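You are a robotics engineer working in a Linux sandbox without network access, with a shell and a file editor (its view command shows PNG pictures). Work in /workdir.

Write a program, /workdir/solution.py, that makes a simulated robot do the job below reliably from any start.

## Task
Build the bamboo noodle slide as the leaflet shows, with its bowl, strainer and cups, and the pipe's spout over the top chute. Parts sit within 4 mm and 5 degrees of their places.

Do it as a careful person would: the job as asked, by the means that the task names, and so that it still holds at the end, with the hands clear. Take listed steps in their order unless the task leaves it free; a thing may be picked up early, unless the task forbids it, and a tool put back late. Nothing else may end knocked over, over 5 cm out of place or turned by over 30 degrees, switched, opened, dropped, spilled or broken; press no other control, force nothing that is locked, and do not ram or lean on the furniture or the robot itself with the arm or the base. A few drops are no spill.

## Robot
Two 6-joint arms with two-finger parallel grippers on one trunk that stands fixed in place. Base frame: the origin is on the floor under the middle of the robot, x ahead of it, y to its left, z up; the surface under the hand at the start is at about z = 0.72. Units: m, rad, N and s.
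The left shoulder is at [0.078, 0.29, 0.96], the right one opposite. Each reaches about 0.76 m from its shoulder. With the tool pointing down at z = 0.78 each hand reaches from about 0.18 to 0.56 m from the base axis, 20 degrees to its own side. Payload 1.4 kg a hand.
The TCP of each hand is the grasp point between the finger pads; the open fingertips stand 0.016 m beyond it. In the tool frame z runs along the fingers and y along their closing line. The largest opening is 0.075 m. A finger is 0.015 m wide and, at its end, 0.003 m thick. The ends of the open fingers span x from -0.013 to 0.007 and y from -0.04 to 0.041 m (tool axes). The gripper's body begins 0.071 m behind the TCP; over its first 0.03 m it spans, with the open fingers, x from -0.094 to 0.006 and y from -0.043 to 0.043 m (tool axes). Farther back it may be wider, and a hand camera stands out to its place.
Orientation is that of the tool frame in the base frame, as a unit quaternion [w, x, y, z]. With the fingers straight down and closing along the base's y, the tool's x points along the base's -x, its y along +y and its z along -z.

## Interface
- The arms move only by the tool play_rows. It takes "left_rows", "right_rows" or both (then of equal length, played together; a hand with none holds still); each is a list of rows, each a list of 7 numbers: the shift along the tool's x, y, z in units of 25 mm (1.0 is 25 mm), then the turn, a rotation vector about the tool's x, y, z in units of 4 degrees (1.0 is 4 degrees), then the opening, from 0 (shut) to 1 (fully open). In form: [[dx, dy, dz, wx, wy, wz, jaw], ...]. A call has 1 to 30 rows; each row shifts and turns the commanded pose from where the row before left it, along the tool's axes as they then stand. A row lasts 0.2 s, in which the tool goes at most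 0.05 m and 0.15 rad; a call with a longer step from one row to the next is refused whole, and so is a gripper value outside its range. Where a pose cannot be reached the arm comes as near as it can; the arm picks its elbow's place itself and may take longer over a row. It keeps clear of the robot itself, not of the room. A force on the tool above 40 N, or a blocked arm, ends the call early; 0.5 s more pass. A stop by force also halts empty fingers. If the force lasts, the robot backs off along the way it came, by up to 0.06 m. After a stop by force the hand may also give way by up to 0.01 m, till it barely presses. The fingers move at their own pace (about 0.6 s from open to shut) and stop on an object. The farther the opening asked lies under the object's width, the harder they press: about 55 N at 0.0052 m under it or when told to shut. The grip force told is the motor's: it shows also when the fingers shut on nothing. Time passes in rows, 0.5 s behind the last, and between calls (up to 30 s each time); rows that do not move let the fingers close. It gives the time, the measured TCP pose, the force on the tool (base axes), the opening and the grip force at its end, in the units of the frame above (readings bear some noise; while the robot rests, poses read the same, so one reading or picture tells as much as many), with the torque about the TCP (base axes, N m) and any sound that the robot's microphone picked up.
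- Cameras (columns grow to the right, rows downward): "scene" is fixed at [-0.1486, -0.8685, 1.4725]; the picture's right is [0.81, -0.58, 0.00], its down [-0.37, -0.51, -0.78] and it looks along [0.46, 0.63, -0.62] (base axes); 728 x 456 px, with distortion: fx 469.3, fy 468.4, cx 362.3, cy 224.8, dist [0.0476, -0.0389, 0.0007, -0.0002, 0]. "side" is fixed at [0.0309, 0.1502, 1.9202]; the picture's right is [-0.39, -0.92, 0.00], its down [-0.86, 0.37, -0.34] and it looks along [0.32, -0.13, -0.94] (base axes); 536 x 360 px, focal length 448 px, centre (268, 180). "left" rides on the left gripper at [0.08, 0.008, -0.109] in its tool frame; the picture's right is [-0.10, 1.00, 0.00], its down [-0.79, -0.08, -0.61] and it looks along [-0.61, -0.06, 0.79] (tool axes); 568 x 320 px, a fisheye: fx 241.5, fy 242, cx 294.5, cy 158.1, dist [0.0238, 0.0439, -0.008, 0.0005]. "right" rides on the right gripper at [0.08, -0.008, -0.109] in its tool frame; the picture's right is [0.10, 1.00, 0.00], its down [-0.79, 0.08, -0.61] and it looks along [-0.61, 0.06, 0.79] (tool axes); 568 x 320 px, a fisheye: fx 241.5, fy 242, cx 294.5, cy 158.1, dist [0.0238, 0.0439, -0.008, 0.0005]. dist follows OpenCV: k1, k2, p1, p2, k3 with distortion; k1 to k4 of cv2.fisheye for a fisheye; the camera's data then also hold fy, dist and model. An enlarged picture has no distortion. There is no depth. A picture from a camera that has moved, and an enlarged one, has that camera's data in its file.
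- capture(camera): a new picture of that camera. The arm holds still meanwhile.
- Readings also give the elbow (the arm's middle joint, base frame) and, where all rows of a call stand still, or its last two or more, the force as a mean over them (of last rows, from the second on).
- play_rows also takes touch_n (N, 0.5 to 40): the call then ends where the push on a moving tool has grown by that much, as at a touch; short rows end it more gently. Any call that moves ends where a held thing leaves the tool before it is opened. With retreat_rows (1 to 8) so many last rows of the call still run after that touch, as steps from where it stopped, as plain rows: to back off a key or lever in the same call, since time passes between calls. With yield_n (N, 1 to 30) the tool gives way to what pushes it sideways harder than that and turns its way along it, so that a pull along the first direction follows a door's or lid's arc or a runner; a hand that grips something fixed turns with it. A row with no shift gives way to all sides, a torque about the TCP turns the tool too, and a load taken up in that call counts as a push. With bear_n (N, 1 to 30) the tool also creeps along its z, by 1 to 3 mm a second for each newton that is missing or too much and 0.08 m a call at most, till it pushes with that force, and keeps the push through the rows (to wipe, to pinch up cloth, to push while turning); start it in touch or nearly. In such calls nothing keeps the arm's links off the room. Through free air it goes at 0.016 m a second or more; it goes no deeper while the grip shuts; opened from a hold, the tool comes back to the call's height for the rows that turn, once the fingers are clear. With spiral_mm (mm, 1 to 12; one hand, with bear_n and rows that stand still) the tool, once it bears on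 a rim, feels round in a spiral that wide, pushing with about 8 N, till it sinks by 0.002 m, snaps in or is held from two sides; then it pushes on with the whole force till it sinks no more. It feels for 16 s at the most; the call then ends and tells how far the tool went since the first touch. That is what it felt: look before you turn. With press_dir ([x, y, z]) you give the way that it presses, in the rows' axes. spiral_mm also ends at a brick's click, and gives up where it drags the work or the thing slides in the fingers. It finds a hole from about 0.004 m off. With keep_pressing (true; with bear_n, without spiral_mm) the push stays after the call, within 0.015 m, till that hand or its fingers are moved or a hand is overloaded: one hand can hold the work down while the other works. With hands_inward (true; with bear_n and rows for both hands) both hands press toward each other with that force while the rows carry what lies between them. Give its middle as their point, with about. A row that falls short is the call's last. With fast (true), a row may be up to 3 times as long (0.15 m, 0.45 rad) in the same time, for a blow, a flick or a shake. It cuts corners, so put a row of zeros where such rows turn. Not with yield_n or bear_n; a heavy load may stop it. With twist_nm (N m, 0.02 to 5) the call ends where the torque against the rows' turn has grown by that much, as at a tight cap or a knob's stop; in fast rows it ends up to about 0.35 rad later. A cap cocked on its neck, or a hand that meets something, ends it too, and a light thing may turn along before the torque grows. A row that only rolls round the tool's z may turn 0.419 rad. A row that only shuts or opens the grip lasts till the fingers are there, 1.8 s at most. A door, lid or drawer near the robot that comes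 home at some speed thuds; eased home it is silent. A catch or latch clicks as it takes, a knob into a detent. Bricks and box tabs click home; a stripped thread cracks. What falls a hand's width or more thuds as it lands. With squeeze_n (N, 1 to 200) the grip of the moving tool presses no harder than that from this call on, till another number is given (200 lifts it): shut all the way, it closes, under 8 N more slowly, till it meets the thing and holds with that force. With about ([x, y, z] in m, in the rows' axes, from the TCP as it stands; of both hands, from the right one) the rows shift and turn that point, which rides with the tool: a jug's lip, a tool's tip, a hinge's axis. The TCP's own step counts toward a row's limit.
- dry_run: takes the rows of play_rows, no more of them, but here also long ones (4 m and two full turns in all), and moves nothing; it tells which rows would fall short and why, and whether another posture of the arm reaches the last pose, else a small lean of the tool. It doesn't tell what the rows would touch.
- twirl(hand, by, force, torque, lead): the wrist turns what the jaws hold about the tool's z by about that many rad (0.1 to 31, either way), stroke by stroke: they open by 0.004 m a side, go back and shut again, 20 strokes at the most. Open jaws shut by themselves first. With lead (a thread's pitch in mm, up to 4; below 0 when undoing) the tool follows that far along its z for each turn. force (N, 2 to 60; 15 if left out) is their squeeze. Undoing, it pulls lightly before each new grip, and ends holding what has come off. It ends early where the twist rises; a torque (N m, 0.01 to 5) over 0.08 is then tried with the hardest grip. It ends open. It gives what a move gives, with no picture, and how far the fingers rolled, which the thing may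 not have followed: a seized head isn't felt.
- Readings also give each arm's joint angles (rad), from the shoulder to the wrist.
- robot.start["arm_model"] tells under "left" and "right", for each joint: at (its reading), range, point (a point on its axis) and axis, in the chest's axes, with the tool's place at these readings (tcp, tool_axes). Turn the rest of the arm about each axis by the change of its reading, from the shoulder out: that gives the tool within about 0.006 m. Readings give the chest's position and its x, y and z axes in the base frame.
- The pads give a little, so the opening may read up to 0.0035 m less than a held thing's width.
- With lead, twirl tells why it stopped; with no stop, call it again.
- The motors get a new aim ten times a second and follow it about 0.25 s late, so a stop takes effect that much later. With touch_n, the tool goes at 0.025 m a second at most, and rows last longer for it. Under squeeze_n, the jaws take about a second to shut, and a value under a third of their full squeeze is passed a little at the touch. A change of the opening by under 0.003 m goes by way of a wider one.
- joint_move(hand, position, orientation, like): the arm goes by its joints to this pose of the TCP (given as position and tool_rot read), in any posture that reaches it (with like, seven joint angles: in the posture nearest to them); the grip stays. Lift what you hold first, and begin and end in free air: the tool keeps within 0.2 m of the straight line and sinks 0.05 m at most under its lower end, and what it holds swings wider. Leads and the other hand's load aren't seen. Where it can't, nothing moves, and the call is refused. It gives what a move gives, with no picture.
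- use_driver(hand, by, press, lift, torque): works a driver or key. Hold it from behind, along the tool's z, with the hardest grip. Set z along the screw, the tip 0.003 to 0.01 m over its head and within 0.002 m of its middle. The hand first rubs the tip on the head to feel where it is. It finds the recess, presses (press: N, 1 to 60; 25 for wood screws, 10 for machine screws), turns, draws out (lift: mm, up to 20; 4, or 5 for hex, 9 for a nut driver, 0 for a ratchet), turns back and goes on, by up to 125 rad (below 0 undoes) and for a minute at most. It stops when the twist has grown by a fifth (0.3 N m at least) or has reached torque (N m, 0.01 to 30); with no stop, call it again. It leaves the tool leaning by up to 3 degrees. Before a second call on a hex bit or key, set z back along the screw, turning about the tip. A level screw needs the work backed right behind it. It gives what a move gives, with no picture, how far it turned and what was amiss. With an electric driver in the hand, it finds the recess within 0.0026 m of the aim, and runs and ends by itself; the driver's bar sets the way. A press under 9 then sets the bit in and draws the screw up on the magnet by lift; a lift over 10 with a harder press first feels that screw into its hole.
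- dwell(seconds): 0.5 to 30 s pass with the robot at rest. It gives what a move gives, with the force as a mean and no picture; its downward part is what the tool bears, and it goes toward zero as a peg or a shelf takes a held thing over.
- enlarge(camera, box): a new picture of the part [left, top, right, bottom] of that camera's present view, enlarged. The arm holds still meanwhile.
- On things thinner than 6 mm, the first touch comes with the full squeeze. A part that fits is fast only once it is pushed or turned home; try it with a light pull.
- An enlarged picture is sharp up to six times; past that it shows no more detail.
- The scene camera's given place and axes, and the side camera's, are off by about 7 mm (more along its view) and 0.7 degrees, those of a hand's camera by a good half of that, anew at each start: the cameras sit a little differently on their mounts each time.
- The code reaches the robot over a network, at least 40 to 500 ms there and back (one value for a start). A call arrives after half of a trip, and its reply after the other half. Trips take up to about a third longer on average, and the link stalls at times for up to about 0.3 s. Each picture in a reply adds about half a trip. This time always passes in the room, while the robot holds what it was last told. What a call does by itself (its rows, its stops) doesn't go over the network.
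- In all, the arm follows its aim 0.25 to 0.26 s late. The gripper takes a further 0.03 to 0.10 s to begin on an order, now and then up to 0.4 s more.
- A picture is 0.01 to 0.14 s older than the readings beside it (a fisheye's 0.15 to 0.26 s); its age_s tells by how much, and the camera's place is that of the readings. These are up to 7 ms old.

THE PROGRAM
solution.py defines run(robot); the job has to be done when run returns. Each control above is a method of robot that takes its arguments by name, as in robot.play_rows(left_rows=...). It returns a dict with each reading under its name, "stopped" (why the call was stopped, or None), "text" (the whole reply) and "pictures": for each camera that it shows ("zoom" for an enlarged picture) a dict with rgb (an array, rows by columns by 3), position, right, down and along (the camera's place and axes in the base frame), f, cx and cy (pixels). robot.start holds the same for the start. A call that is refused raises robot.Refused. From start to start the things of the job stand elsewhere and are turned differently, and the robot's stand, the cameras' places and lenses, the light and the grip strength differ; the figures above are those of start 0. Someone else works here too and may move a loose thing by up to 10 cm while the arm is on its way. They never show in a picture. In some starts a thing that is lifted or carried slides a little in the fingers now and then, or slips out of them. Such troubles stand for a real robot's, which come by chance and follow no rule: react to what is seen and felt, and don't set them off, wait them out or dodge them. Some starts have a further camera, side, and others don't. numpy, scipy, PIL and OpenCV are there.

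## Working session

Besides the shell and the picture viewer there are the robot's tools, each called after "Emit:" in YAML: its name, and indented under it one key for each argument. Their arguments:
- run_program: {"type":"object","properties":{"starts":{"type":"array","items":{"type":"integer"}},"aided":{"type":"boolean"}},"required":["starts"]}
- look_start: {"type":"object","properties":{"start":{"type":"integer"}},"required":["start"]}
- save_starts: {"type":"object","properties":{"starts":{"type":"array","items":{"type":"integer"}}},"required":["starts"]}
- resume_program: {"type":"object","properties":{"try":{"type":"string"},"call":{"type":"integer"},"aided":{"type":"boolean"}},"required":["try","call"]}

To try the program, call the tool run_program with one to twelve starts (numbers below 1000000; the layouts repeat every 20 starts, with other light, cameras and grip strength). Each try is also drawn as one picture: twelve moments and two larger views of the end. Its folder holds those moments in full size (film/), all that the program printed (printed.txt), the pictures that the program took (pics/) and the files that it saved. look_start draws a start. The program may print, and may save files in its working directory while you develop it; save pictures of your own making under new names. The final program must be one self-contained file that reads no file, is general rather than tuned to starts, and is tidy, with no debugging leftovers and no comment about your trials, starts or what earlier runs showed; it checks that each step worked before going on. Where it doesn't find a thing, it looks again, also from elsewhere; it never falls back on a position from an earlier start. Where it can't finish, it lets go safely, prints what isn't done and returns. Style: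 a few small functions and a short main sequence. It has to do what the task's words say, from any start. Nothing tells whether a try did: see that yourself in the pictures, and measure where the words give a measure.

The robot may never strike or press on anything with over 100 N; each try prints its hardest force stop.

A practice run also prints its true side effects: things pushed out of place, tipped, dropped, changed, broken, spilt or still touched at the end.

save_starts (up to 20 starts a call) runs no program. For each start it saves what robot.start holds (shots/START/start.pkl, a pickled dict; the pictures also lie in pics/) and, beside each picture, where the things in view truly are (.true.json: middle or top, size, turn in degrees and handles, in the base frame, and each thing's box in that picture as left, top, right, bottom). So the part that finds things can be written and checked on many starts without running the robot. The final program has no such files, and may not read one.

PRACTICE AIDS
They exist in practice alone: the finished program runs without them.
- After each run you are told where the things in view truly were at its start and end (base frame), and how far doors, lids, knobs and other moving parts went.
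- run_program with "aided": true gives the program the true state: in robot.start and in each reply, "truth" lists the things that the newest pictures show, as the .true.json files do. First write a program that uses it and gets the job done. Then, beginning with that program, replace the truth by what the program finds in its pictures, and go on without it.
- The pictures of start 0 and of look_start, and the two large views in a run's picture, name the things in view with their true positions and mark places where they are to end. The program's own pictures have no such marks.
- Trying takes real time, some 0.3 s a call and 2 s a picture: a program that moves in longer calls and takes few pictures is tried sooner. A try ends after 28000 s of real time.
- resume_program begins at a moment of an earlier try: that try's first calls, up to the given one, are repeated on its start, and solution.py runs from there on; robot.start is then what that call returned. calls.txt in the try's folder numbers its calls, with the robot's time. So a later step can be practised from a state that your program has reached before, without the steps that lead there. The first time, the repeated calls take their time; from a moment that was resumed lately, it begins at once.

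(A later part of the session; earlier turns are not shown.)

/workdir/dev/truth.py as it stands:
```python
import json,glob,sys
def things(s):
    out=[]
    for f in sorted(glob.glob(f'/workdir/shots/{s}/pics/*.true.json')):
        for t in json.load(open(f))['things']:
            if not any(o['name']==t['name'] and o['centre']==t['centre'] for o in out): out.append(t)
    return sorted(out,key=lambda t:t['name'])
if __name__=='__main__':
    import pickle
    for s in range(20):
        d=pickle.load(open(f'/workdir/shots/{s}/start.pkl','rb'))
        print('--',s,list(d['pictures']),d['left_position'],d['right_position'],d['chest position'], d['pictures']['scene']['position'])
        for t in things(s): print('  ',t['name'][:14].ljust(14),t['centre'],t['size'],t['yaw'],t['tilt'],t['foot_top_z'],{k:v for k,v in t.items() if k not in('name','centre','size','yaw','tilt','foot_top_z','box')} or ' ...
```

View /workdir/v/scene0.png

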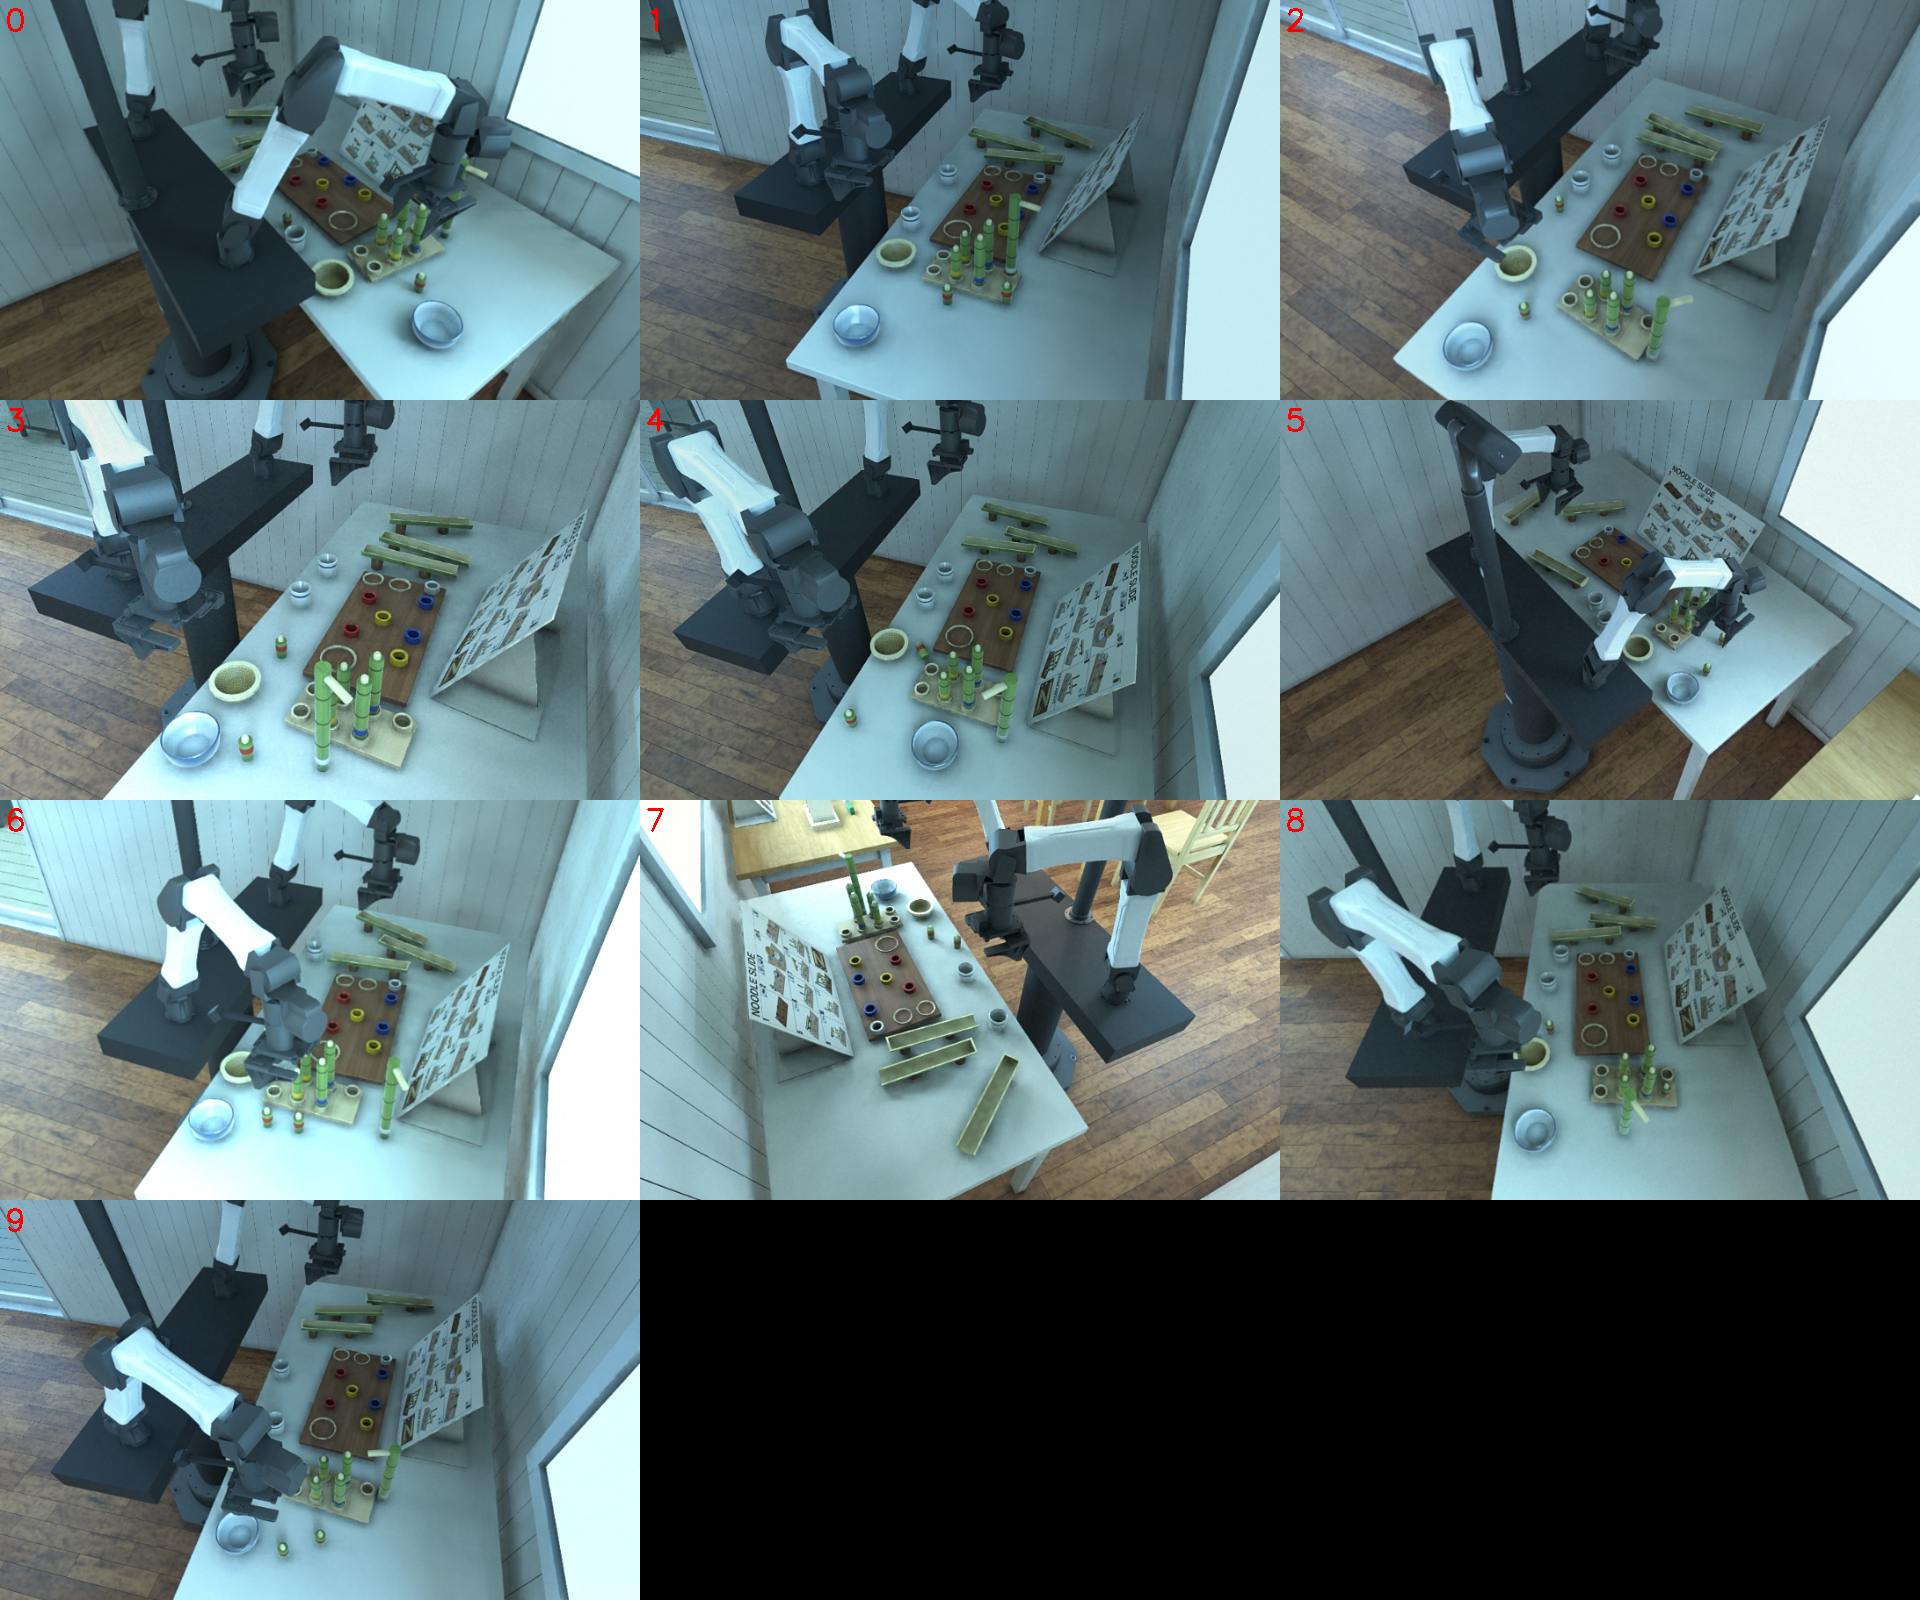

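```bash
cd /workdir; python3 - <<'E'
import sys; sys.path.insert(0,'dev')
from truth import things
import pickle
for s in range(10,20):
    d=pickle.load(open(f'/workdir/shots/{s}/start.pkl','rb'))
    print('--',s,list(d['pictures']), d['pictures']['scene']['position'], d['pictures'].get('side',{}).get('position'))
    print('; '.join(f"{t['name'].split()[1][:5]} {t['centre'][0]:.2f},{t['centre'][1]:.2f}"+(f" z{t['foot_top_z'][0]}" if t['foot_top_z'][0]!=.72 else '')+(f" y{t['yaw']:.0f}" if t['name'].split()[1] in('chute','water','holder','slide') else '')+(f" TILT{t['tilt']}" if t['tilt'] else '') for t in things(s) if 'yellow' not in t['name'] and 'tall' not in t['name']))
for s in range(20):
    for t in things(s):
        if ('yellow' in t['name'] or 'tall' in t['name']) and t['foot_top_z'][0]!=.734: print(s,t)
E
cat > solution.py <<'E'
import numpy as np
def run(robot):
    r=robot.enlarge(camera='side',box=[190,15,380,125])
    print(r['text']); print({k:v for k,v in r['pictures']['zoom'].items() if k!='rgb'}, r['pictures']['zoom']['rgb'].shape)
    r=robot.enlarge(camera='side',box=[225,105,375,225])
    r=robot.enlarge(camera='left',box=[270,20,430,170])
    r=robot.enlarge(camera='right',box=[290,20,430,240])
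    r=robot.enlarge(camera='scene',box=[340,200,540,330])
    r=robot.enlarge(camera='scene',box=[235,115,335,205])
    print(dir(robot))
E
```

```text
-- 10 ['scene', 'right', 'left', 'side'] [ 0.8721 -0.7305  1.4975] [0.086  0.0642 2.2301]
chute 0.43,0.21 y179; chute 0.49,0.28 y-2; chute 0.46,0.44 y127; water 0.32,-0.26 y-152; drip 0.48,-0.48; holde 0.54,-0.33 y-90; slide 0.52,-0.06 y-91; red 0.33,-0.20; red 0.29,-0.52; dippi 0.33,0.10; dippi 0.32,-0.01; strai 0.34,-0.12
-- 11 ['scene', 'right', 'left', 'side'] [0.7908 0.5801 1.6634] [0.2481 0.2027 1.8773]
chute 0.52,0.16 y172; chute 0.49,0.26 y-2; chute 0.58,0.41 y23; water 0.51,-0.53 y159; drip 0.32,-0.48; holde 0.55,-0.42 y-84; slide 0.54,-0.10 y-93; red 0.71,-0.38; red 0.30,-0.21; dippi 0.33,0.09; dippi 0.33,-0.10; strai 0.32,-0.30
-- 12 ['scene', 'right', 'left', 'side'] [ 0.833  -0.8175  1.4904] [0.2511 0.077  1.8672]
chute 0.48,0.20 y-179; chute 0.51,0.28 y-174; chute 0.56,0.40 y2; water 0.61,-0.44 y63; drip 0.46,-0.52; holde 0.54,-0.34 y-90; slide 0.54,-0.06 y-85; red 0.31,-0.53; red 0.31,-0.13; dippi 0.31,0.07; dippi 0.31,-0.05; strai 0.33,-0.36
-- 13 ['scene', 'right', 'left', 'side'] [ 0.5521 -1.3091  1.6958] [0.1614 0.0239 1.8819]
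chute 0.43,0.11 y177; chute 0.47,0.19 y4; chute 0.44,0.31 y-167; water 0.47,-0.55 y176; drip 0.31,-0.65; holde 0.55,-0.46 y-87; slide 0.52,-0.14 y-89; red 0.25,-0.15; red 0.30,-0.51; dippi 0.34,-0.01; dippi 0.34,-0.27; strai 0.34,-0.42
-- 14 ['scene', 'right', 'left', 'side'] [0.7221 0.6007 1.687 ] [0.1119 0.1075 2.2455]
chute 0.49,0.15 y-180; chute 0.51,0.24 y2; chute 0.58,0.39 y132; water 0.69,-0.40 y-79; drip 0.40,-0.58; holde 0.53,-0.41 y-89; slide 0.53,-0.09 y-90; red 0.45,-0.33 z0.718 TILT90; red 0.48,-0.55; dippi 0.34,-0.10; dippi 0.36,-0.18; strai 0.34,-0.37
-- 15 ['scene', 'right', 'left', 'side'] [0.4197 0.6032 1.6805] [0.1565 0.1331 2.2162]
chute 0.55,0.15 y-180; chute 0.52,0.22 y2; chute 0.47,0.37 y-136; water 0.55,-0.54 y13; drip 0.38,-0.53; holde 0.62,-0.40 y-83; slide 0.56,-0.09 y89; red 0.41,-0.20; red 0.48,-0.55; dippi 0.36,0.14; dippi 0.37,0.04; strai 0.37,-0.32
-- 16 ['scene', 'right', 'left', 'side'] [ 0.8791 -0.3849  1.6807] [ 0.1182 -0.0813  1.8287]
chute 0.41,0.30 y-173; chute 0.52,0.39 y-1; chute 0.49,0.51 y-20; water 0.67,-0.28 y89; drip 0.57,-0.38; holde 0.55,-0.24 y-90; slide 0.54,0.04 y-91; red 0.30,-0.35; red 0.40,-0.34; dippi 0.34,0.05; dippi 0.36,-0.05; strai 0.34,-0.17
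-- 17 ['scene', 'right', 'left', 'side'] [0.7186 0.6957 1.599 ] [0.1705 0.161  1.8669]
chute 0.45,0.26 y-180; chute 0.46,0.34 y1; chute 0.48,0.45 y157; water 0.40,-0.41 y-117; drip 0.28,-0.40; holde 0.48,-0.29 y-89; slide 0.50,0.00 y-96; red 0.63,-0.29; red 0.25,-0.11; dippi 0.27,0.21; dippi 0.23,0.05; strai 0.29,-0.24
-- 18 ['scene', 'right', 'left', 'side'] [ 0.7131 -0.9296  1.4754] [ 0.2897 -0.1481  1.902 ]
chute 0.55,0.16 y-180; chute 0.53,0.27 y-6; chute 0.47,0.38 y1; water 0.73,-0.38 y89; drip 0.50,-0.59; holde 0.49,-0.38 y-97; slide 0.59,-0.09 y-88; red 0.35,-0.54; red 0.33,-0.47; dippi 0.37,0.05; dippi 0.41,-0.09; strai 0.38,-0.23
-- 19 ['scene', 'right', 'left', 'side'] [ 0.7647 -0.8906  1.954 ] [0.196  0.086  1.8545]
chute 0.53,0.11 y178; chute 0.44,0.18 y2; chute 0.47,0.32 y164; water 0.58,-0.51 y171; drip 0.33,-0.57; holde 0.50,-0.42 y-90; slide 0.47,-0.15 y-90; red 0.45,-0.56; red 0.60,-0.30; dippi 0.26,0.04; dippi 0.30,-0.09; strai 0.29,-0.32
```

Emit:
run_program:
  starts: [0]

```text
start 0: the program ran to its end; ended at 1 s after 6 calls; force stops 0; side effects: none; picture: runs/002_start0/film.png
truly, at the start (base frame, m): noodle slide base middle [0.433, -0.099, 0.737], turned -89.0 degrees; short red banded post middle [0.394, -0.509, 0.748], turned -167.0 degrees; short red banded post middle [0.261, -0.162, 0.748], turned -88.0 degrees; bamboo chute middle [0.314, 0.164, 0.748], turned -179.0 degrees; medium yellow banded post middle [0.407, -0.365, 0.787], turned -97.0 degrees; medium yellow banded post middle [0.4, -0.422, 0.787], turned -97.0 degrees; bamboo chute middle [0.438, 0.236, 0.748], turned -2.0 degrees; tall blue banded post middle [0.465, -0.372, 0.812], turned -97.0 degrees; tall blue banded post middle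 [0.458, -0.429, 0.812], turned -97.0 degrees; bamboo chute middle [0.483, 0.391, 0.748], turned 135.0 degrees; bamboo water pipe middle [0.584, -0.444, 0.838], turned -71.0 degrees; blue drip bowl middle [0.34, -0.605, 0.741], turned -102.0 degrees; woven strainer middle [0.241, -0.384, 0.737], turned -82.0 degrees; white dipping cup middle [0.229, 0.015, 0.745], turned 31.0 degrees; white dipping cup middle [0.241, -0.232, 0.745], turned -3.0 degrees; cane holder middle [0.432, -0.397, 0.734], turned -97.0 degrees
truly, at the end (base frame, m): noodle slide base middle [0.433, -0.099, 0.737], turned -89.0 degrees; short red banded post middle [0.394, -0.509, 0.748], turned -167.0 degrees; short red banded post middle [0.261, -0.162, 0.748], turned -88.0 degrees; bamboo chute middle [0.314, 0.164, 0.748], turned -179.0 degrees; medium yellow banded post middle [0.407, -0.365, 0.787], turned -97.0 degrees; medium yellow banded post middle [0.4, -0.422, 0.787], turned -97.0 degrees; bamboo chute middle [0.438, 0.236, 0.748], turned -2.0 degrees; tall blue banded post middle [0.465, -0.372, 0.812], turned -97.0 degrees; tall blue banded post middle [0.458, -0.429, 0.812], turned -97.0 degrees; bamboo chute middle [0.483, 0.391, 0.748], turned 135.0 degrees; bamboo water pipe middle [0.584, -0.444, 0.838], turned -71.0 degrees; blue drip bowl middle [0.34, -0.605, 0.741], turned -102.0 degrees; woven strainer middle [0.241, -0.384, 0.737], turned -82.0 degrees; white dipping cup middle [0.229, 0.015, 0.745], turned 31.0 degrees; white dipping cup middle [0.241, -0.232, 0.745], turned -3.0 degrees; cane holder middle [0.432, -0.397, 0.734], turned -97.0 degrees
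2.82 times; it has an f, cx and cy of its own
{'position': array([0.0309, 0.1502, 1.9202]), 'right': array([-0.3904, -0.9206,  0.    ]), 'down': array([-0.8644,  0.3665, -0.3442]), 'along': array([ 0.3169, -0.1344, -0.9389]), 'f': 1263.8, 'cx': 220.0, 'cy': 490.3, 'age_s': 0.051} (360, 536, 3)
['Refused', '__class__', '__delattr__', '__dict__', '__dir__', '__doc__', '__eq__', '__firstlineno__', '__format__', '__ge__', '__getattr__', '__getattribute__', '__getstate__', '__gt__', '__hash__', '__init__', '__init_subclass__', '__le__', '__lt__', '__module__', '__ne__', '__new__', '__reduce__', '__reduce_ex__', '__repr__', '__setattr__', '__sizeof__', '__static_attributes__', '__str__', '__subclasshook__', '__weakref__', '_answer', '_n', 'start']
```

```bash
cd /workdir; find runs/002_start0 -type f | head -40; cat runs/002_start0/calls.txt
```

```text
runs/002_start0/film/01_0s.png
runs/002_start0/film/06_1s.png
runs/002_start0/film/03_0s.png
runs/002_start0/film/08_1s.png
runs/002_start0/film/11_1s.png
runs/002_start0/film/02_0s.png
runs/002_start0/film/00_0s.png
runs/002_start0/film/04_0s.png
runs/002_start0/film/07_1s.png
runs/002_start0/film/10_1s.png
runs/002_start0/film/05_0s.png
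runs/002_start0/film/09_1s.png
runs/002_start0/calls.txt
runs/002_start0/solution.py
runs/002_start0/printed.txt
runs/002_start0/pics/004_zoom.png
runs/002_start0/pics/000_scene.png
runs/002_start0/pics/003_zoom.json
runs/002_start0/pics/005_zoom.png
runs/002_start0/pics/000_left.json
runs/002_start0/pics/000_left.png
runs/002_start0/pics/002_zoom.json
runs/002_start0/pics/000_scene.json
runs/002_start0/pics/000_right.png
runs/002_start0/pics/001_zoom.png
runs/002_start0/pics/001_zoom.json
runs/002_start0/pics/006_zoom.json
runs/002_start0/pics/006_zoom.png
runs/002_start0/pics/004_zoom.json
runs/002_start0/pics/000_side.json
runs/002_start0/pics/003_zoom.png
runs/002_start0/pics/002_zoom.png
runs/002_start0/pics/005_zoom.json
runs/002_start0/pics/000_right.json
runs/002_start0/pics/000_side.png
runs/002_start0/film.png
1 0.1 s enlarge
2 0.3 s enlarge
3 0.5 s enlarge
4 0.7 s enlarge
5 0.9 s enlarge
6 1.2 s enlarge
```

View /workdir/runs/002_start0/pics/001_zoom.png

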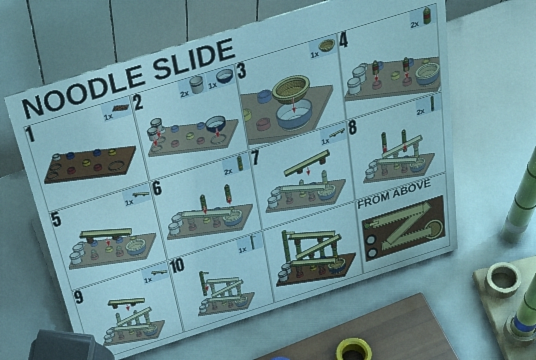

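View /workdir/runs/002_start0/film.png

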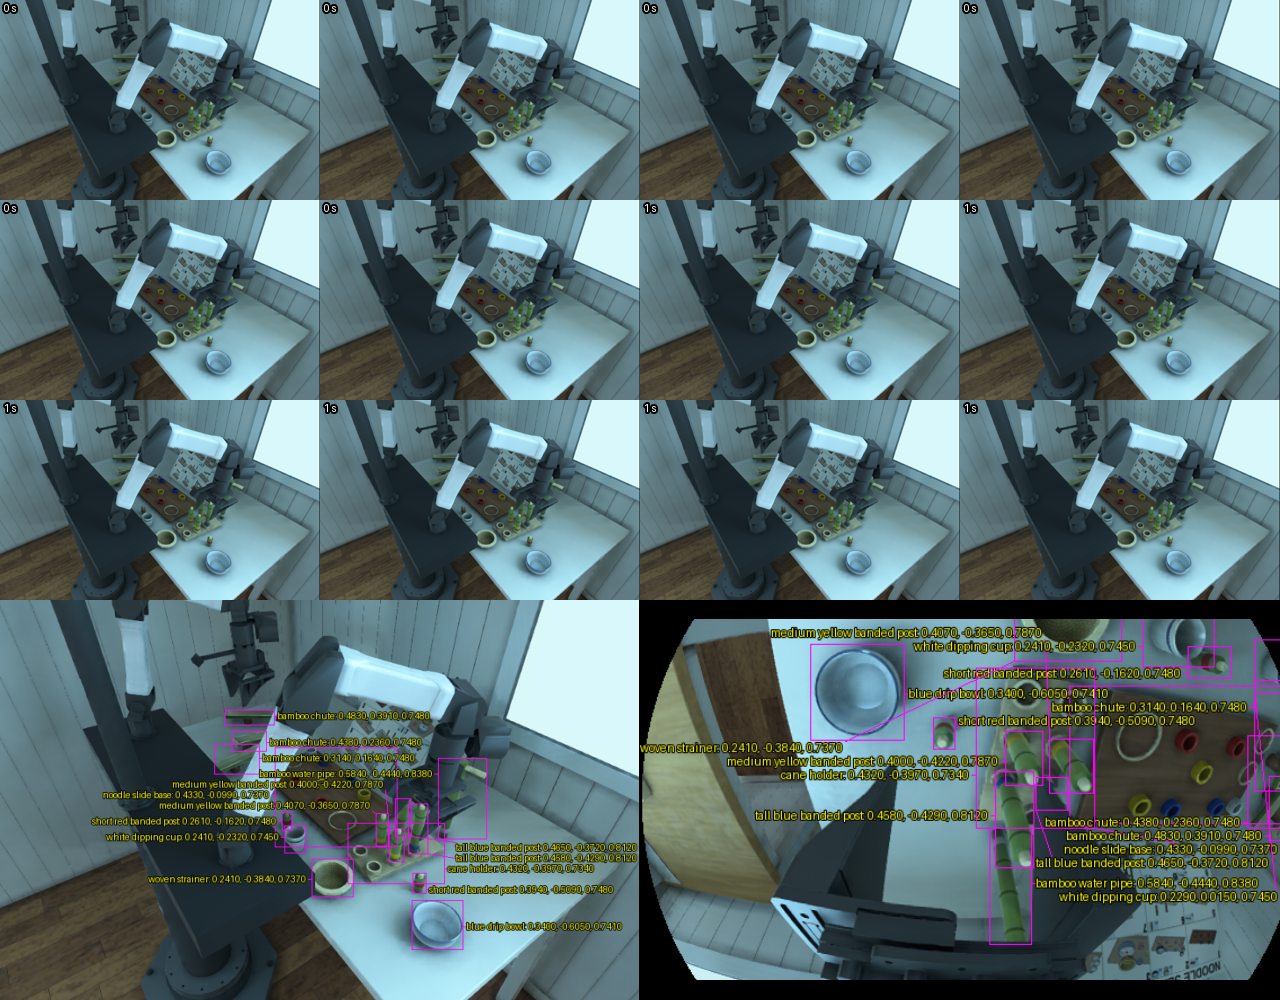

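```bash
cd /workdir; cat > dev/mont.py <<'E'
import sys,cv2,numpy as np
def mont(ims,cols,out,scale=1.0,labels=None):
    ims=[cv2.imread(i) if isinstance(i,str) else i for i in ims]
    if scale!=1: ims=[cv2.resize(i,None,fx=scale,fy=scale,interpolation=cv2.INTER_AREA if scale<1 else cv2.INTER_CUBIC) for i in ims]
    H=max(i.shape[0] for i in ims);W=max(i.shape[1] for i in ims)
    rows=-(-len(ims)//cols)
    M=np.zeros((rows*H,cols*W,3),np.uint8)
    for k,i in enumerate(ims):
        r,c=divmod(k,cols); M[r*H:r*H+i.shape[0],c*W:c*W+i.shape[1]]=i
        if labels: cv2.putText(M,str(labels[k]),(c*W+3,r*H+14),0,.5,(0,0,255),1)
    cv2.imwrite(out,M)
if __name__=='__main__':
    fs=sys.argv[4:]
    mont(fs,int(sys.argv[2]),sys.argv[1],float(sys.argv[3]),[f.split('/')[-1][:-4] for f in fs])
E
python3 dev/mont.py v/m.png 3 1 runs/002_start0/pics/00[2-6]_zoom.png
```

```text
(no output)
```

View /workdir/v/m.png

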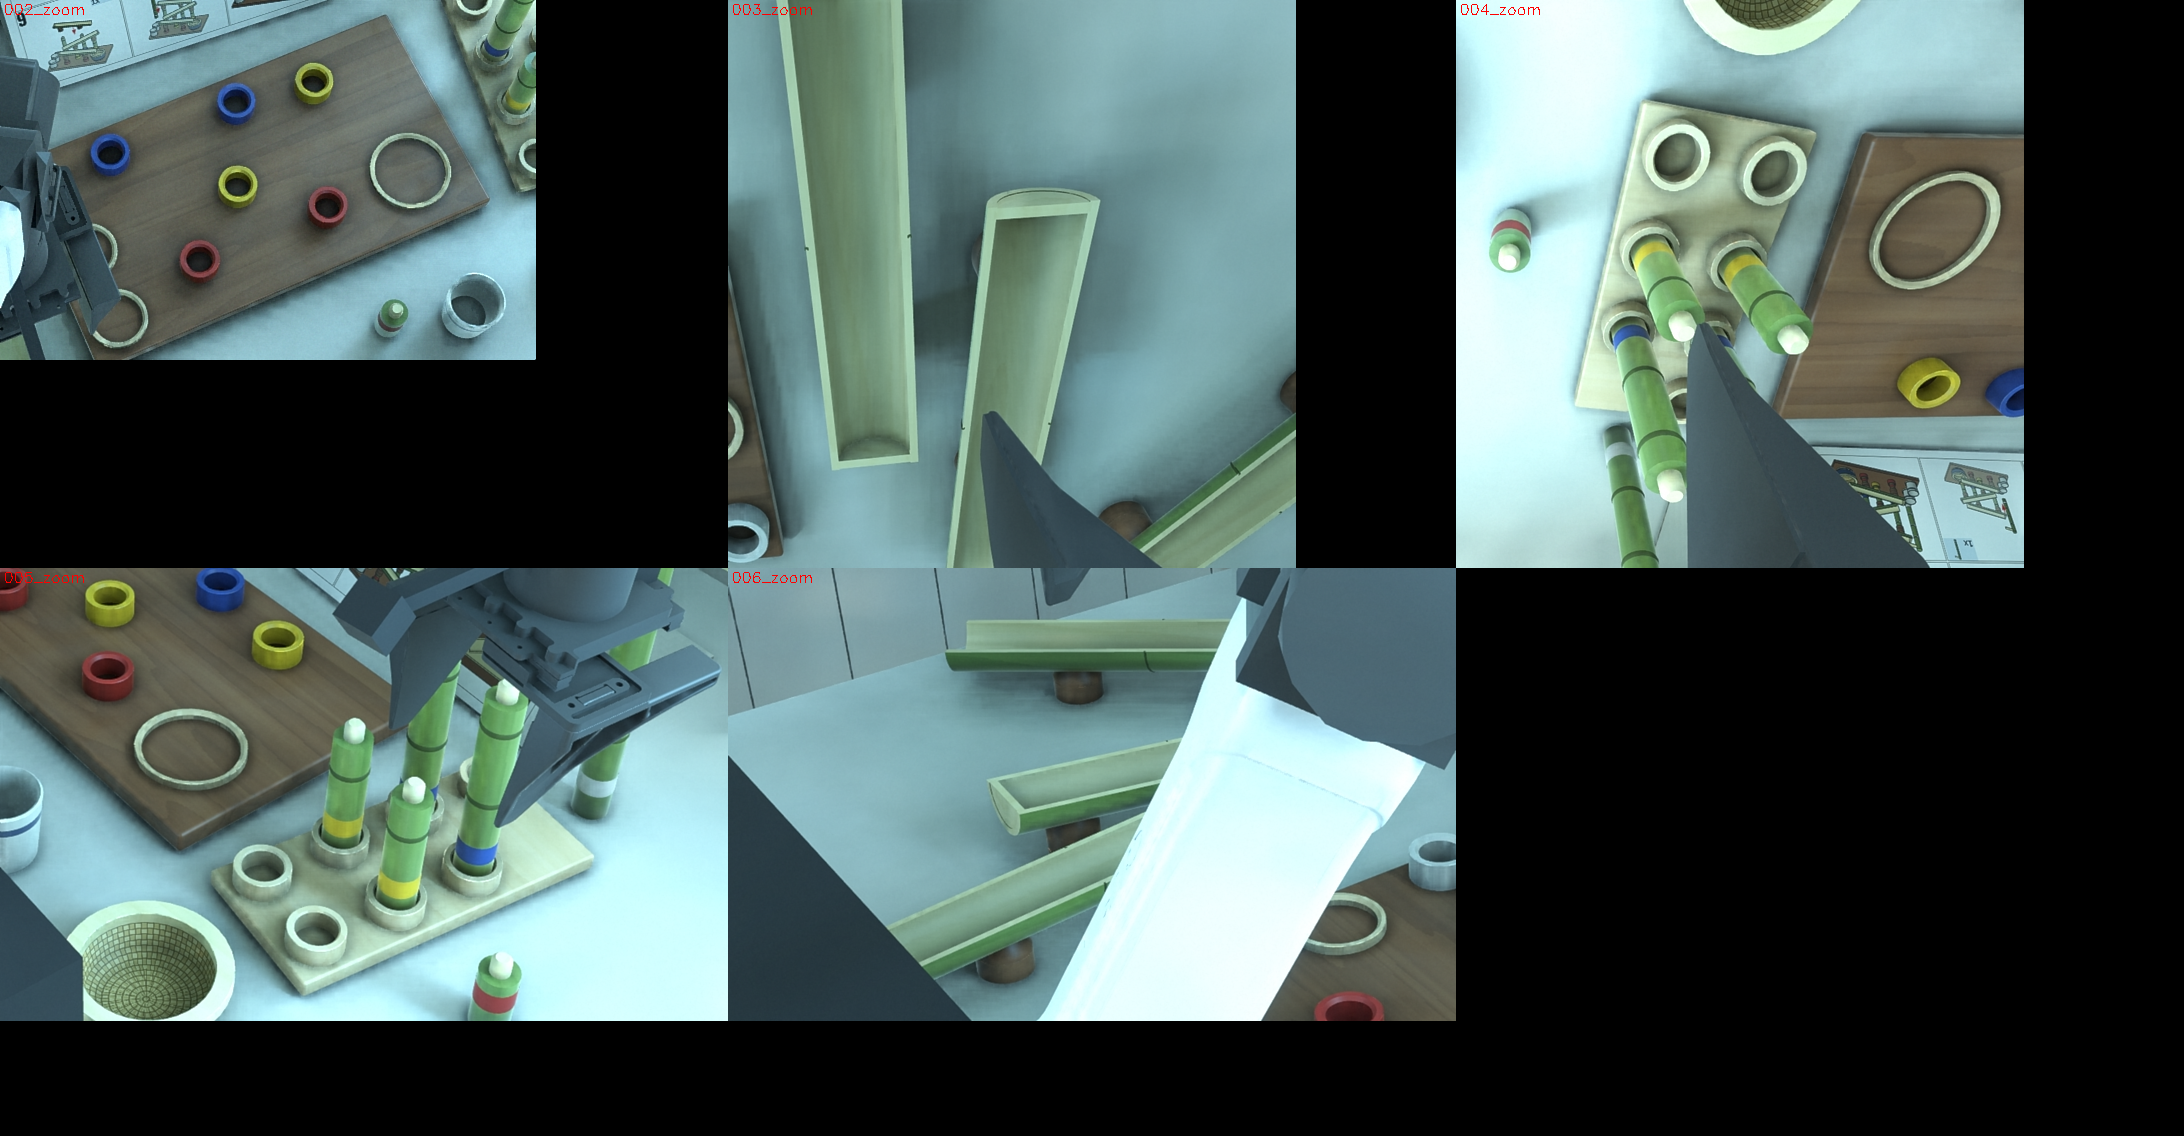

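```bash
cd /workdir; cat > solution.py <<'E'
import numpy as np
from scipy.spatial.transform import Rotation as Rot
def run(robot):
    # point right-hand camera at the leaflet
    r=robot.start
    r=robot.play_rows(left_rows=[[-0.2,-0.6,0,0,0,0,1]]*15)
    print(r['text']); print(r.keys(), r['pictures'].keys())
    r=robot.play_rows(left_rows=[[0,0,0,0,1,0,1]]*12)
    print(r['text'])
    r=robot.capture(camera='left')
    print(r['text'])
    for b in ([100,0,300,200],[200,0,400,200],[100,100,300,300],[200,100,400,300]):
        robot.enlarge(camera='left',box=b)
E
```

```text
(no output)
```

Emit:
run_program:
  starts: [0]

```text
start 0: the program ran to its end; ended at 5 s after 7 calls; force stops 0; side effects: none; picture: runs/003_start0/film.png
truly, at the start (base frame, m): noodle slide base middle [0.433, -0.099, 0.737], turned -89.0 degrees; short red banded post middle [0.394, -0.509, 0.748], turned -167.0 degrees; short red banded post middle [0.261, -0.162, 0.748], turned -88.0 degrees; bamboo chute middle [0.314, 0.164, 0.748], turned -179.0 degrees; medium yellow banded post middle [0.407, -0.365, 0.787], turned -97.0 degrees; medium yellow banded post middle [0.4, -0.422, 0.787], turned -97.0 degrees; bamboo chute middle [0.438, 0.236, 0.748], turned -2.0 degrees; tall blue banded post middle [0.465, -0.372, 0.812], turned -97.0 degrees; tall blue banded post middle [0.458, -0.429, 0.812], turned -97.0 degrees; bamboo chute middle [0.483, 0.391, 0.748], turned 135.0 degrees; bamboo water pipe middle [0.584, -0.444, 0.838], turned -71.0 degrees; blue drip bowl middle [0.34, -0.605, 0.741], turned -102.0 degrees; woven strainer middle [0.241, -0.384, 0.737], turned -82.0 degrees; white dipping cup middle [0.229, 0.015, 0.745], turned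 31.0 degrees; white dipping cup middle [0.241, -0.232, 0.745], turned -3.0 degrees; cane holder middle [0.432, -0.397, 0.734], turned -97.0 degrees
truly, at the end (base frame, m): noodle slide base middle [0.433, -0.099, 0.737], turned -89.0 degrees; short red banded post middle [0.394, -0.509, 0.748], turned -167.0 degrees; short red banded post middle [0.261, -0.162, 0.748], turned -88.0 degrees; bamboo chute middle [0.314, 0.164, 0.748], turned -179.0 degrees; medium yellow banded post middle [0.407, -0.365, 0.787], turned -97.0 degrees; medium yellow banded post middle [0.4, -0.422, 0.787], turned -97.0 degrees; bamboo chute middle [0.438, 0.236, 0.748], turned -2.0 degrees; tall blue banded post middle [0.465, -0.372, 0.812], turned -97.0 degrees; tall blue banded post middle [0.458, -0.429, 0.812], turned -97.0 degrees; bamboo chute middle [0.483, 0.391, 0.748], turned 135.0 degrees; bamboo water pipe middle [0.584, -0.444, 0.838], turned -71.0 degrees; blue drip bowl middle [0.34, -0.605, 0.741], turned -102.0 degrees; woven strainer middle [0.241, -0.384, 0.737], turned -82.0 degrees; white dipping cup middle [0.229, 0.015, 0.745], turned 31.0 degrees; white dipping cup middle [0.241, -0.232, 0.745], turned -3.0 degrees; cane holder middle [0.432, -0.397, 0.734], turned -97.0 degrees
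time: 2.6
left_position: [0.3442, 0.0098, 0.9748]
left_tool_rot: [0.006, 0.008, 1.0, -0.004]
left_contact_force: [-7.1, 6.9, -3.8]
left_wrist_torque: [-0.04, -0.03, -0.05]
left_finger_gap: 0.0749
left_grip_force: 0.0
left_joint angles: [0.726, 0.691, 0.0, 0.911, 1.524, 1.574, 0.71]
left_elbow: [0.2011, 0.1753, 1.1629]
left hand out of reach, approached as far as the arm can: row 10 (row 10: joint 4 at its end (1 is at the shoulder); short by 0.014 m and 0.0 rad)
right_position: [0.3427, -0.5006, 0.9421]
right_tool_rot: [0.002, 0.005, 1.0, -0.009]
right_contact_force: [-0.5, -0.4, 0.2]
right_wrist_torque: [0.01, 0.01, 0.01]
right_finger_gap: 0.0749
right_grip_force: 0.0
right_joint angles: [-0.546, 0.426, 0.0, 1.456, 1.248, 1.583, -0.536]
right_elbow: [0.1699, -0.3672, 1.1999]
left joints allow a turn about the tool's z of: [0.0, -1.222]
chest position: [0.0001, 0.0001, 0.96]
chest axes: [[1.0, 0.0, 0.0], [0.0, 1.0, 0.0], [0.0, 0.0, 1.0]]
dict_keys(['stopped', 'text', 'time', 'left_position', 'left_tool_rot', 'left_contact_force', 'left_wrist_torque', 'left_finger_gap', 'left_grip_force', 'left_joint angles', 'left_elbow', 'left hand out of reach, approached as far as the arm can', 'right_position', 'right_tool_rot', 'right_contact_force', 'right_wrist_torque', 'right_finger_gap', 'right_grip_force', 'right_joint angles', 'right_elbow', "left joints allow a turn about the tool's z of", 'chest position', 'chest axes', 'pictures']) dict_keys([])
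time: 3.5
left_position: [0.3436, 0.0102, 0.9752]
left_tool_rot: [0.005, 0.006, 1.0, -0.003]
left_contact_force: [-5.9, 5.3, -4.3]
left_wrist_torque: [-0.02, -0.02, -0.05]
left_finger_gap: 0.0749
left_grip_force: 0.1
left_joint angles: [0.726, 0.691, 0.0, 0.911, 1.529, 1.574, 0.714]
left_elbow: [0.2011, 0.1753, 1.1629]
left hand out of reach, approached as far as the arm can: row 1 (row 1: joint 4 at its end (1 is at the shoulder); short by 0.001 m and 0.07 rad)
right_position: [0.3427, -0.5005, 0.9421]
right_tool_rot: [0.002, 0.005, 1.0, -0.009]
right_contact_force: [0.3, 0.0, -0.3]
right_wrist_torque: [0.0, -0.01, -0.02]
right_finger_gap: 0.0749
right_grip_force: 0.0
right_joint angles: [-0.546, 0.426, 0.0, 1.456, 1.248, 1.583, -0.536]
right_elbow: [0.1699, -0.3672, 1.1999]
left joints allow a turn about the tool's z of: [0.0, -1.222]
chest position: [0.0001, 0.0001, 0.96]
chest axes: [[1.0, 0.0, 0.0], [0.0, 1.0, 0.0], [0.0, 0.0, 1.0]]
taken
```

```bash
cd /workdir; python3 dev/mont.py v/m.png 3 1 runs/003_start0/pics/00[1-9]*.png; cat > solution.py <<'E'
import numpy as np
def run(robot):
    for b in ([195,35,275,88],[240,25,320,78],[285,12,365,65],[205,70,285,123],[255,58,335,111],[295,50,375,103]):
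        robot.enlarge(camera='side',box=b)
E
```

```text
(no output)
```

View /workdir/v/m.png

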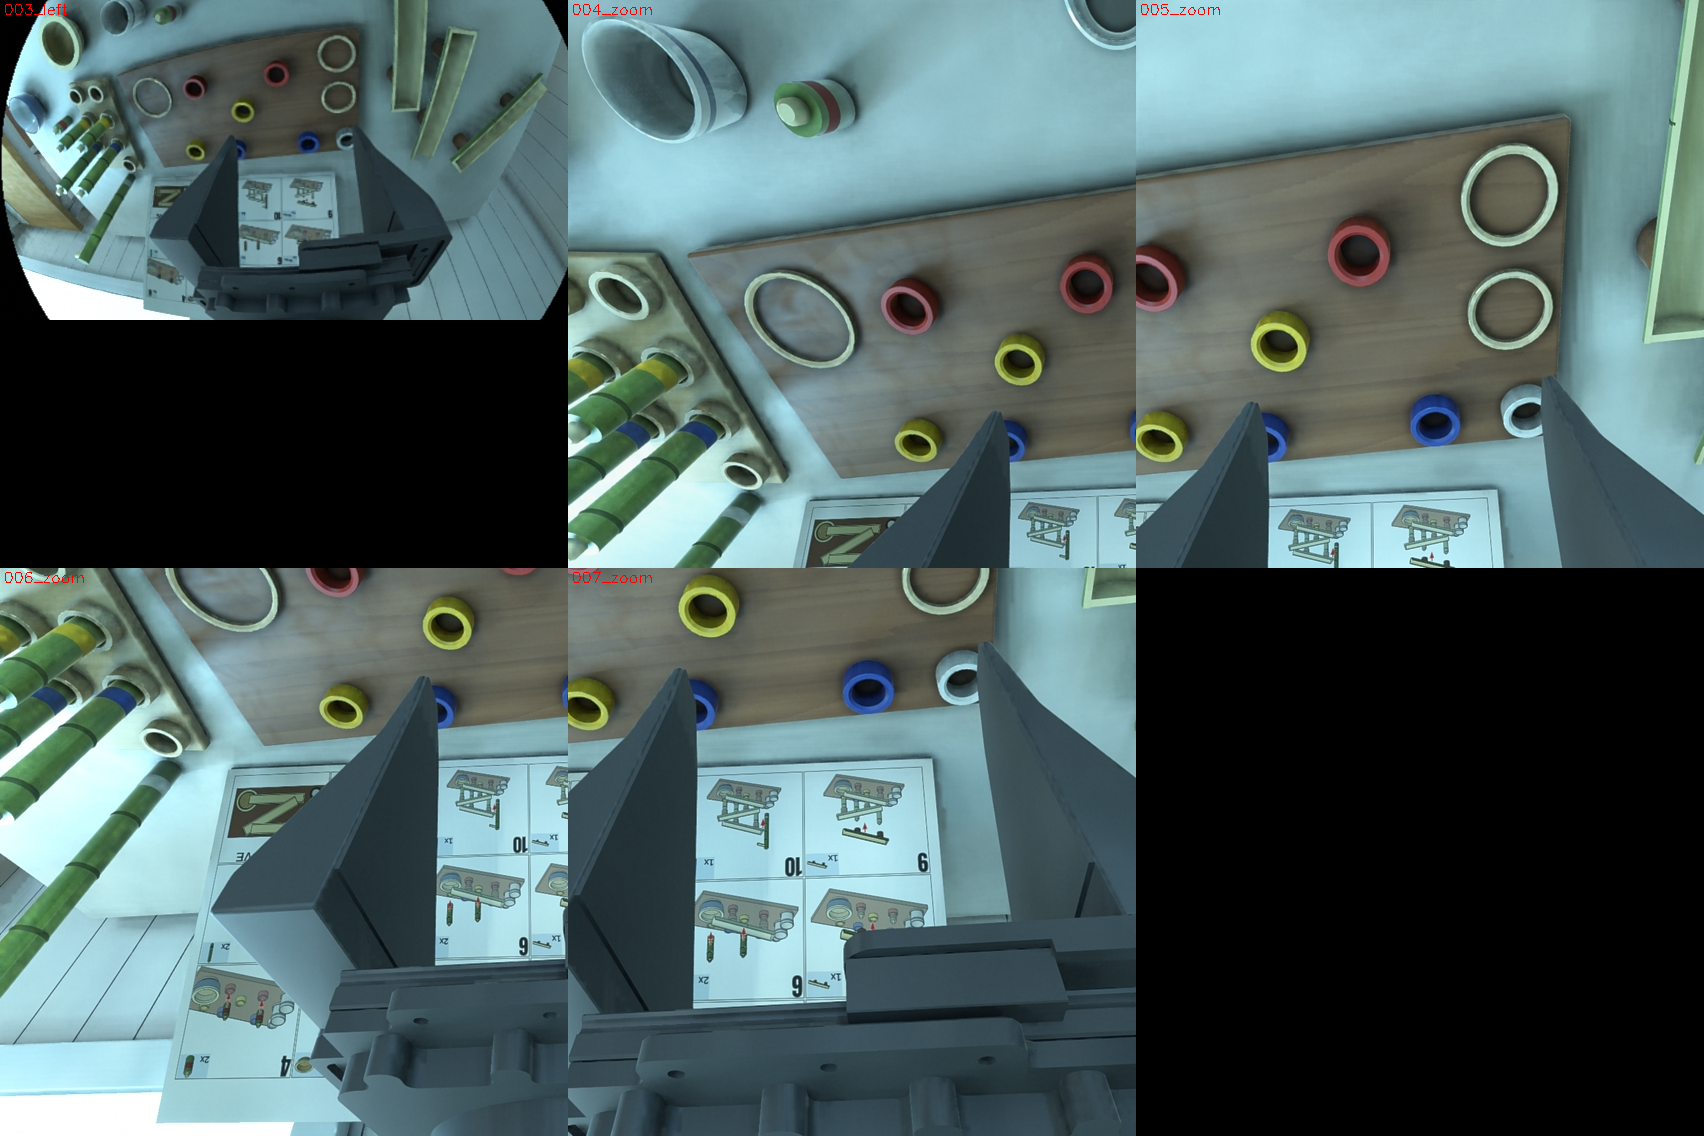

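Emit:
run_program:
  starts: [0]

```text
start 0: the program ran to its end; ended at 1 s after 6 calls; force stops 0; side effects: none; picture: runs/004_start0/film.png
truly, at the start (base frame, m): noodle slide base middle [0.433, -0.099, 0.737], turned -89.0 degrees; short red banded post middle [0.394, -0.509, 0.748], turned -167.0 degrees; short red banded post middle [0.261, -0.162, 0.748], turned -88.0 degrees; bamboo chute middle [0.314, 0.164, 0.748], turned -179.0 degrees; medium yellow banded post middle [0.407, -0.365, 0.787], turned -97.0 degrees; medium yellow banded post middle [0.4, -0.422, 0.787], turned -97.0 degrees; bamboo chute middle [0.438, 0.236, 0.748], turned -2.0 degrees; tall blue banded post middle [0.465, -0.372, 0.812], turned -97.0 degrees; tall blue banded post middle [0.458, -0.429, 0.812], turned -97.0 degrees; bamboo chute middle [0.483, 0.391, 0.748], turned 135.0 degrees; bamboo water pipe middle [0.584, -0.444, 0.838], turned -71.0 degrees; blue drip bowl middle [0.34, -0.605, 0.741], turned -102.0 degrees; woven strainer middle [0.241, -0.384, 0.737], turned -82.0 degrees; white dipping cup middle [0.229, 0.015, 0.745], turned 31.0 degrees; white dipping cup middle [0.241, -0.232, 0.745], turned -3.0 degrees; cane holder middle [0.432, -0.397, 0.734], turned -97.0 degrees
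truly, at the end (base frame, m): noodle slide base middle [0.433, -0.099, 0.737], turned -89.0 degrees; short red banded post middle [0.394, -0.509, 0.748], turned -167.0 degrees; short red banded post middle [0.261, -0.162, 0.748], turned -88.0 degrees; bamboo chute middle [0.314, 0.164, 0.748], turned -179.0 degrees; medium yellow banded post middle [0.407, -0.365, 0.787], turned -97.0 degrees; medium yellow banded post middle [0.4, -0.422, 0.787], turned -97.0 degrees; bamboo chute middle [0.438, 0.236, 0.748], turned -2.0 degrees; tall blue banded post middle [0.465, -0.372, 0.812], turned -97.0 degrees; tall blue banded post middle [0.458, -0.429, 0.812], turned -97.0 degrees; bamboo chute middle [0.483, 0.391, 0.748], turned 135.0 degrees; bamboo water pipe middle [0.584, -0.444, 0.838], turned -71.0 degrees; blue drip bowl middle [0.34, -0.605, 0.741], turned -102.0 degrees; woven strainer middle [0.241, -0.384, 0.737], turned -82.0 degrees; white dipping cup middle [0.229, 0.015, 0.745], turned 31.0 degrees; white dipping cup middle [0.241, -0.232, 0.745], turned -3.0 degrees; cane holder middle [0.432, -0.397, 0.734], turned -97.0 degrees
```

```bash
cd /workdir; python3 dev/mont.py v/m.png 3 1.2 runs/004_start0/pics/00[1-9]*.png; cat runs/003_start0/pics/00[34]*.json
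```

```text
{"position": [0.2623, 0.0193, 1.0833], "right": [0.1105, 0.9939, -0.0034], "down": [0.7802, -0.0846, 0.6198], "along": [0.6157, -0.0711, -0.7848], "f": 241.5, "cx": 294.5, "cy": 158.1, "fy": 242.0, "dist": [0.0238, 0.0439, -0.008, 0.0005], "model": "fisheye", "age_s": 0.223}{"position": [0.2623, 0.0193, 1.0833], "right": [0.1106, 0.9939, -0.0035], "down": [0.7801, -0.0846, 0.6198], "along": [0.6158, -0.0712, -0.7847], "f": 478.5, "cx": 555.4, "cy": 457.5, "age_s": 0.222}
```

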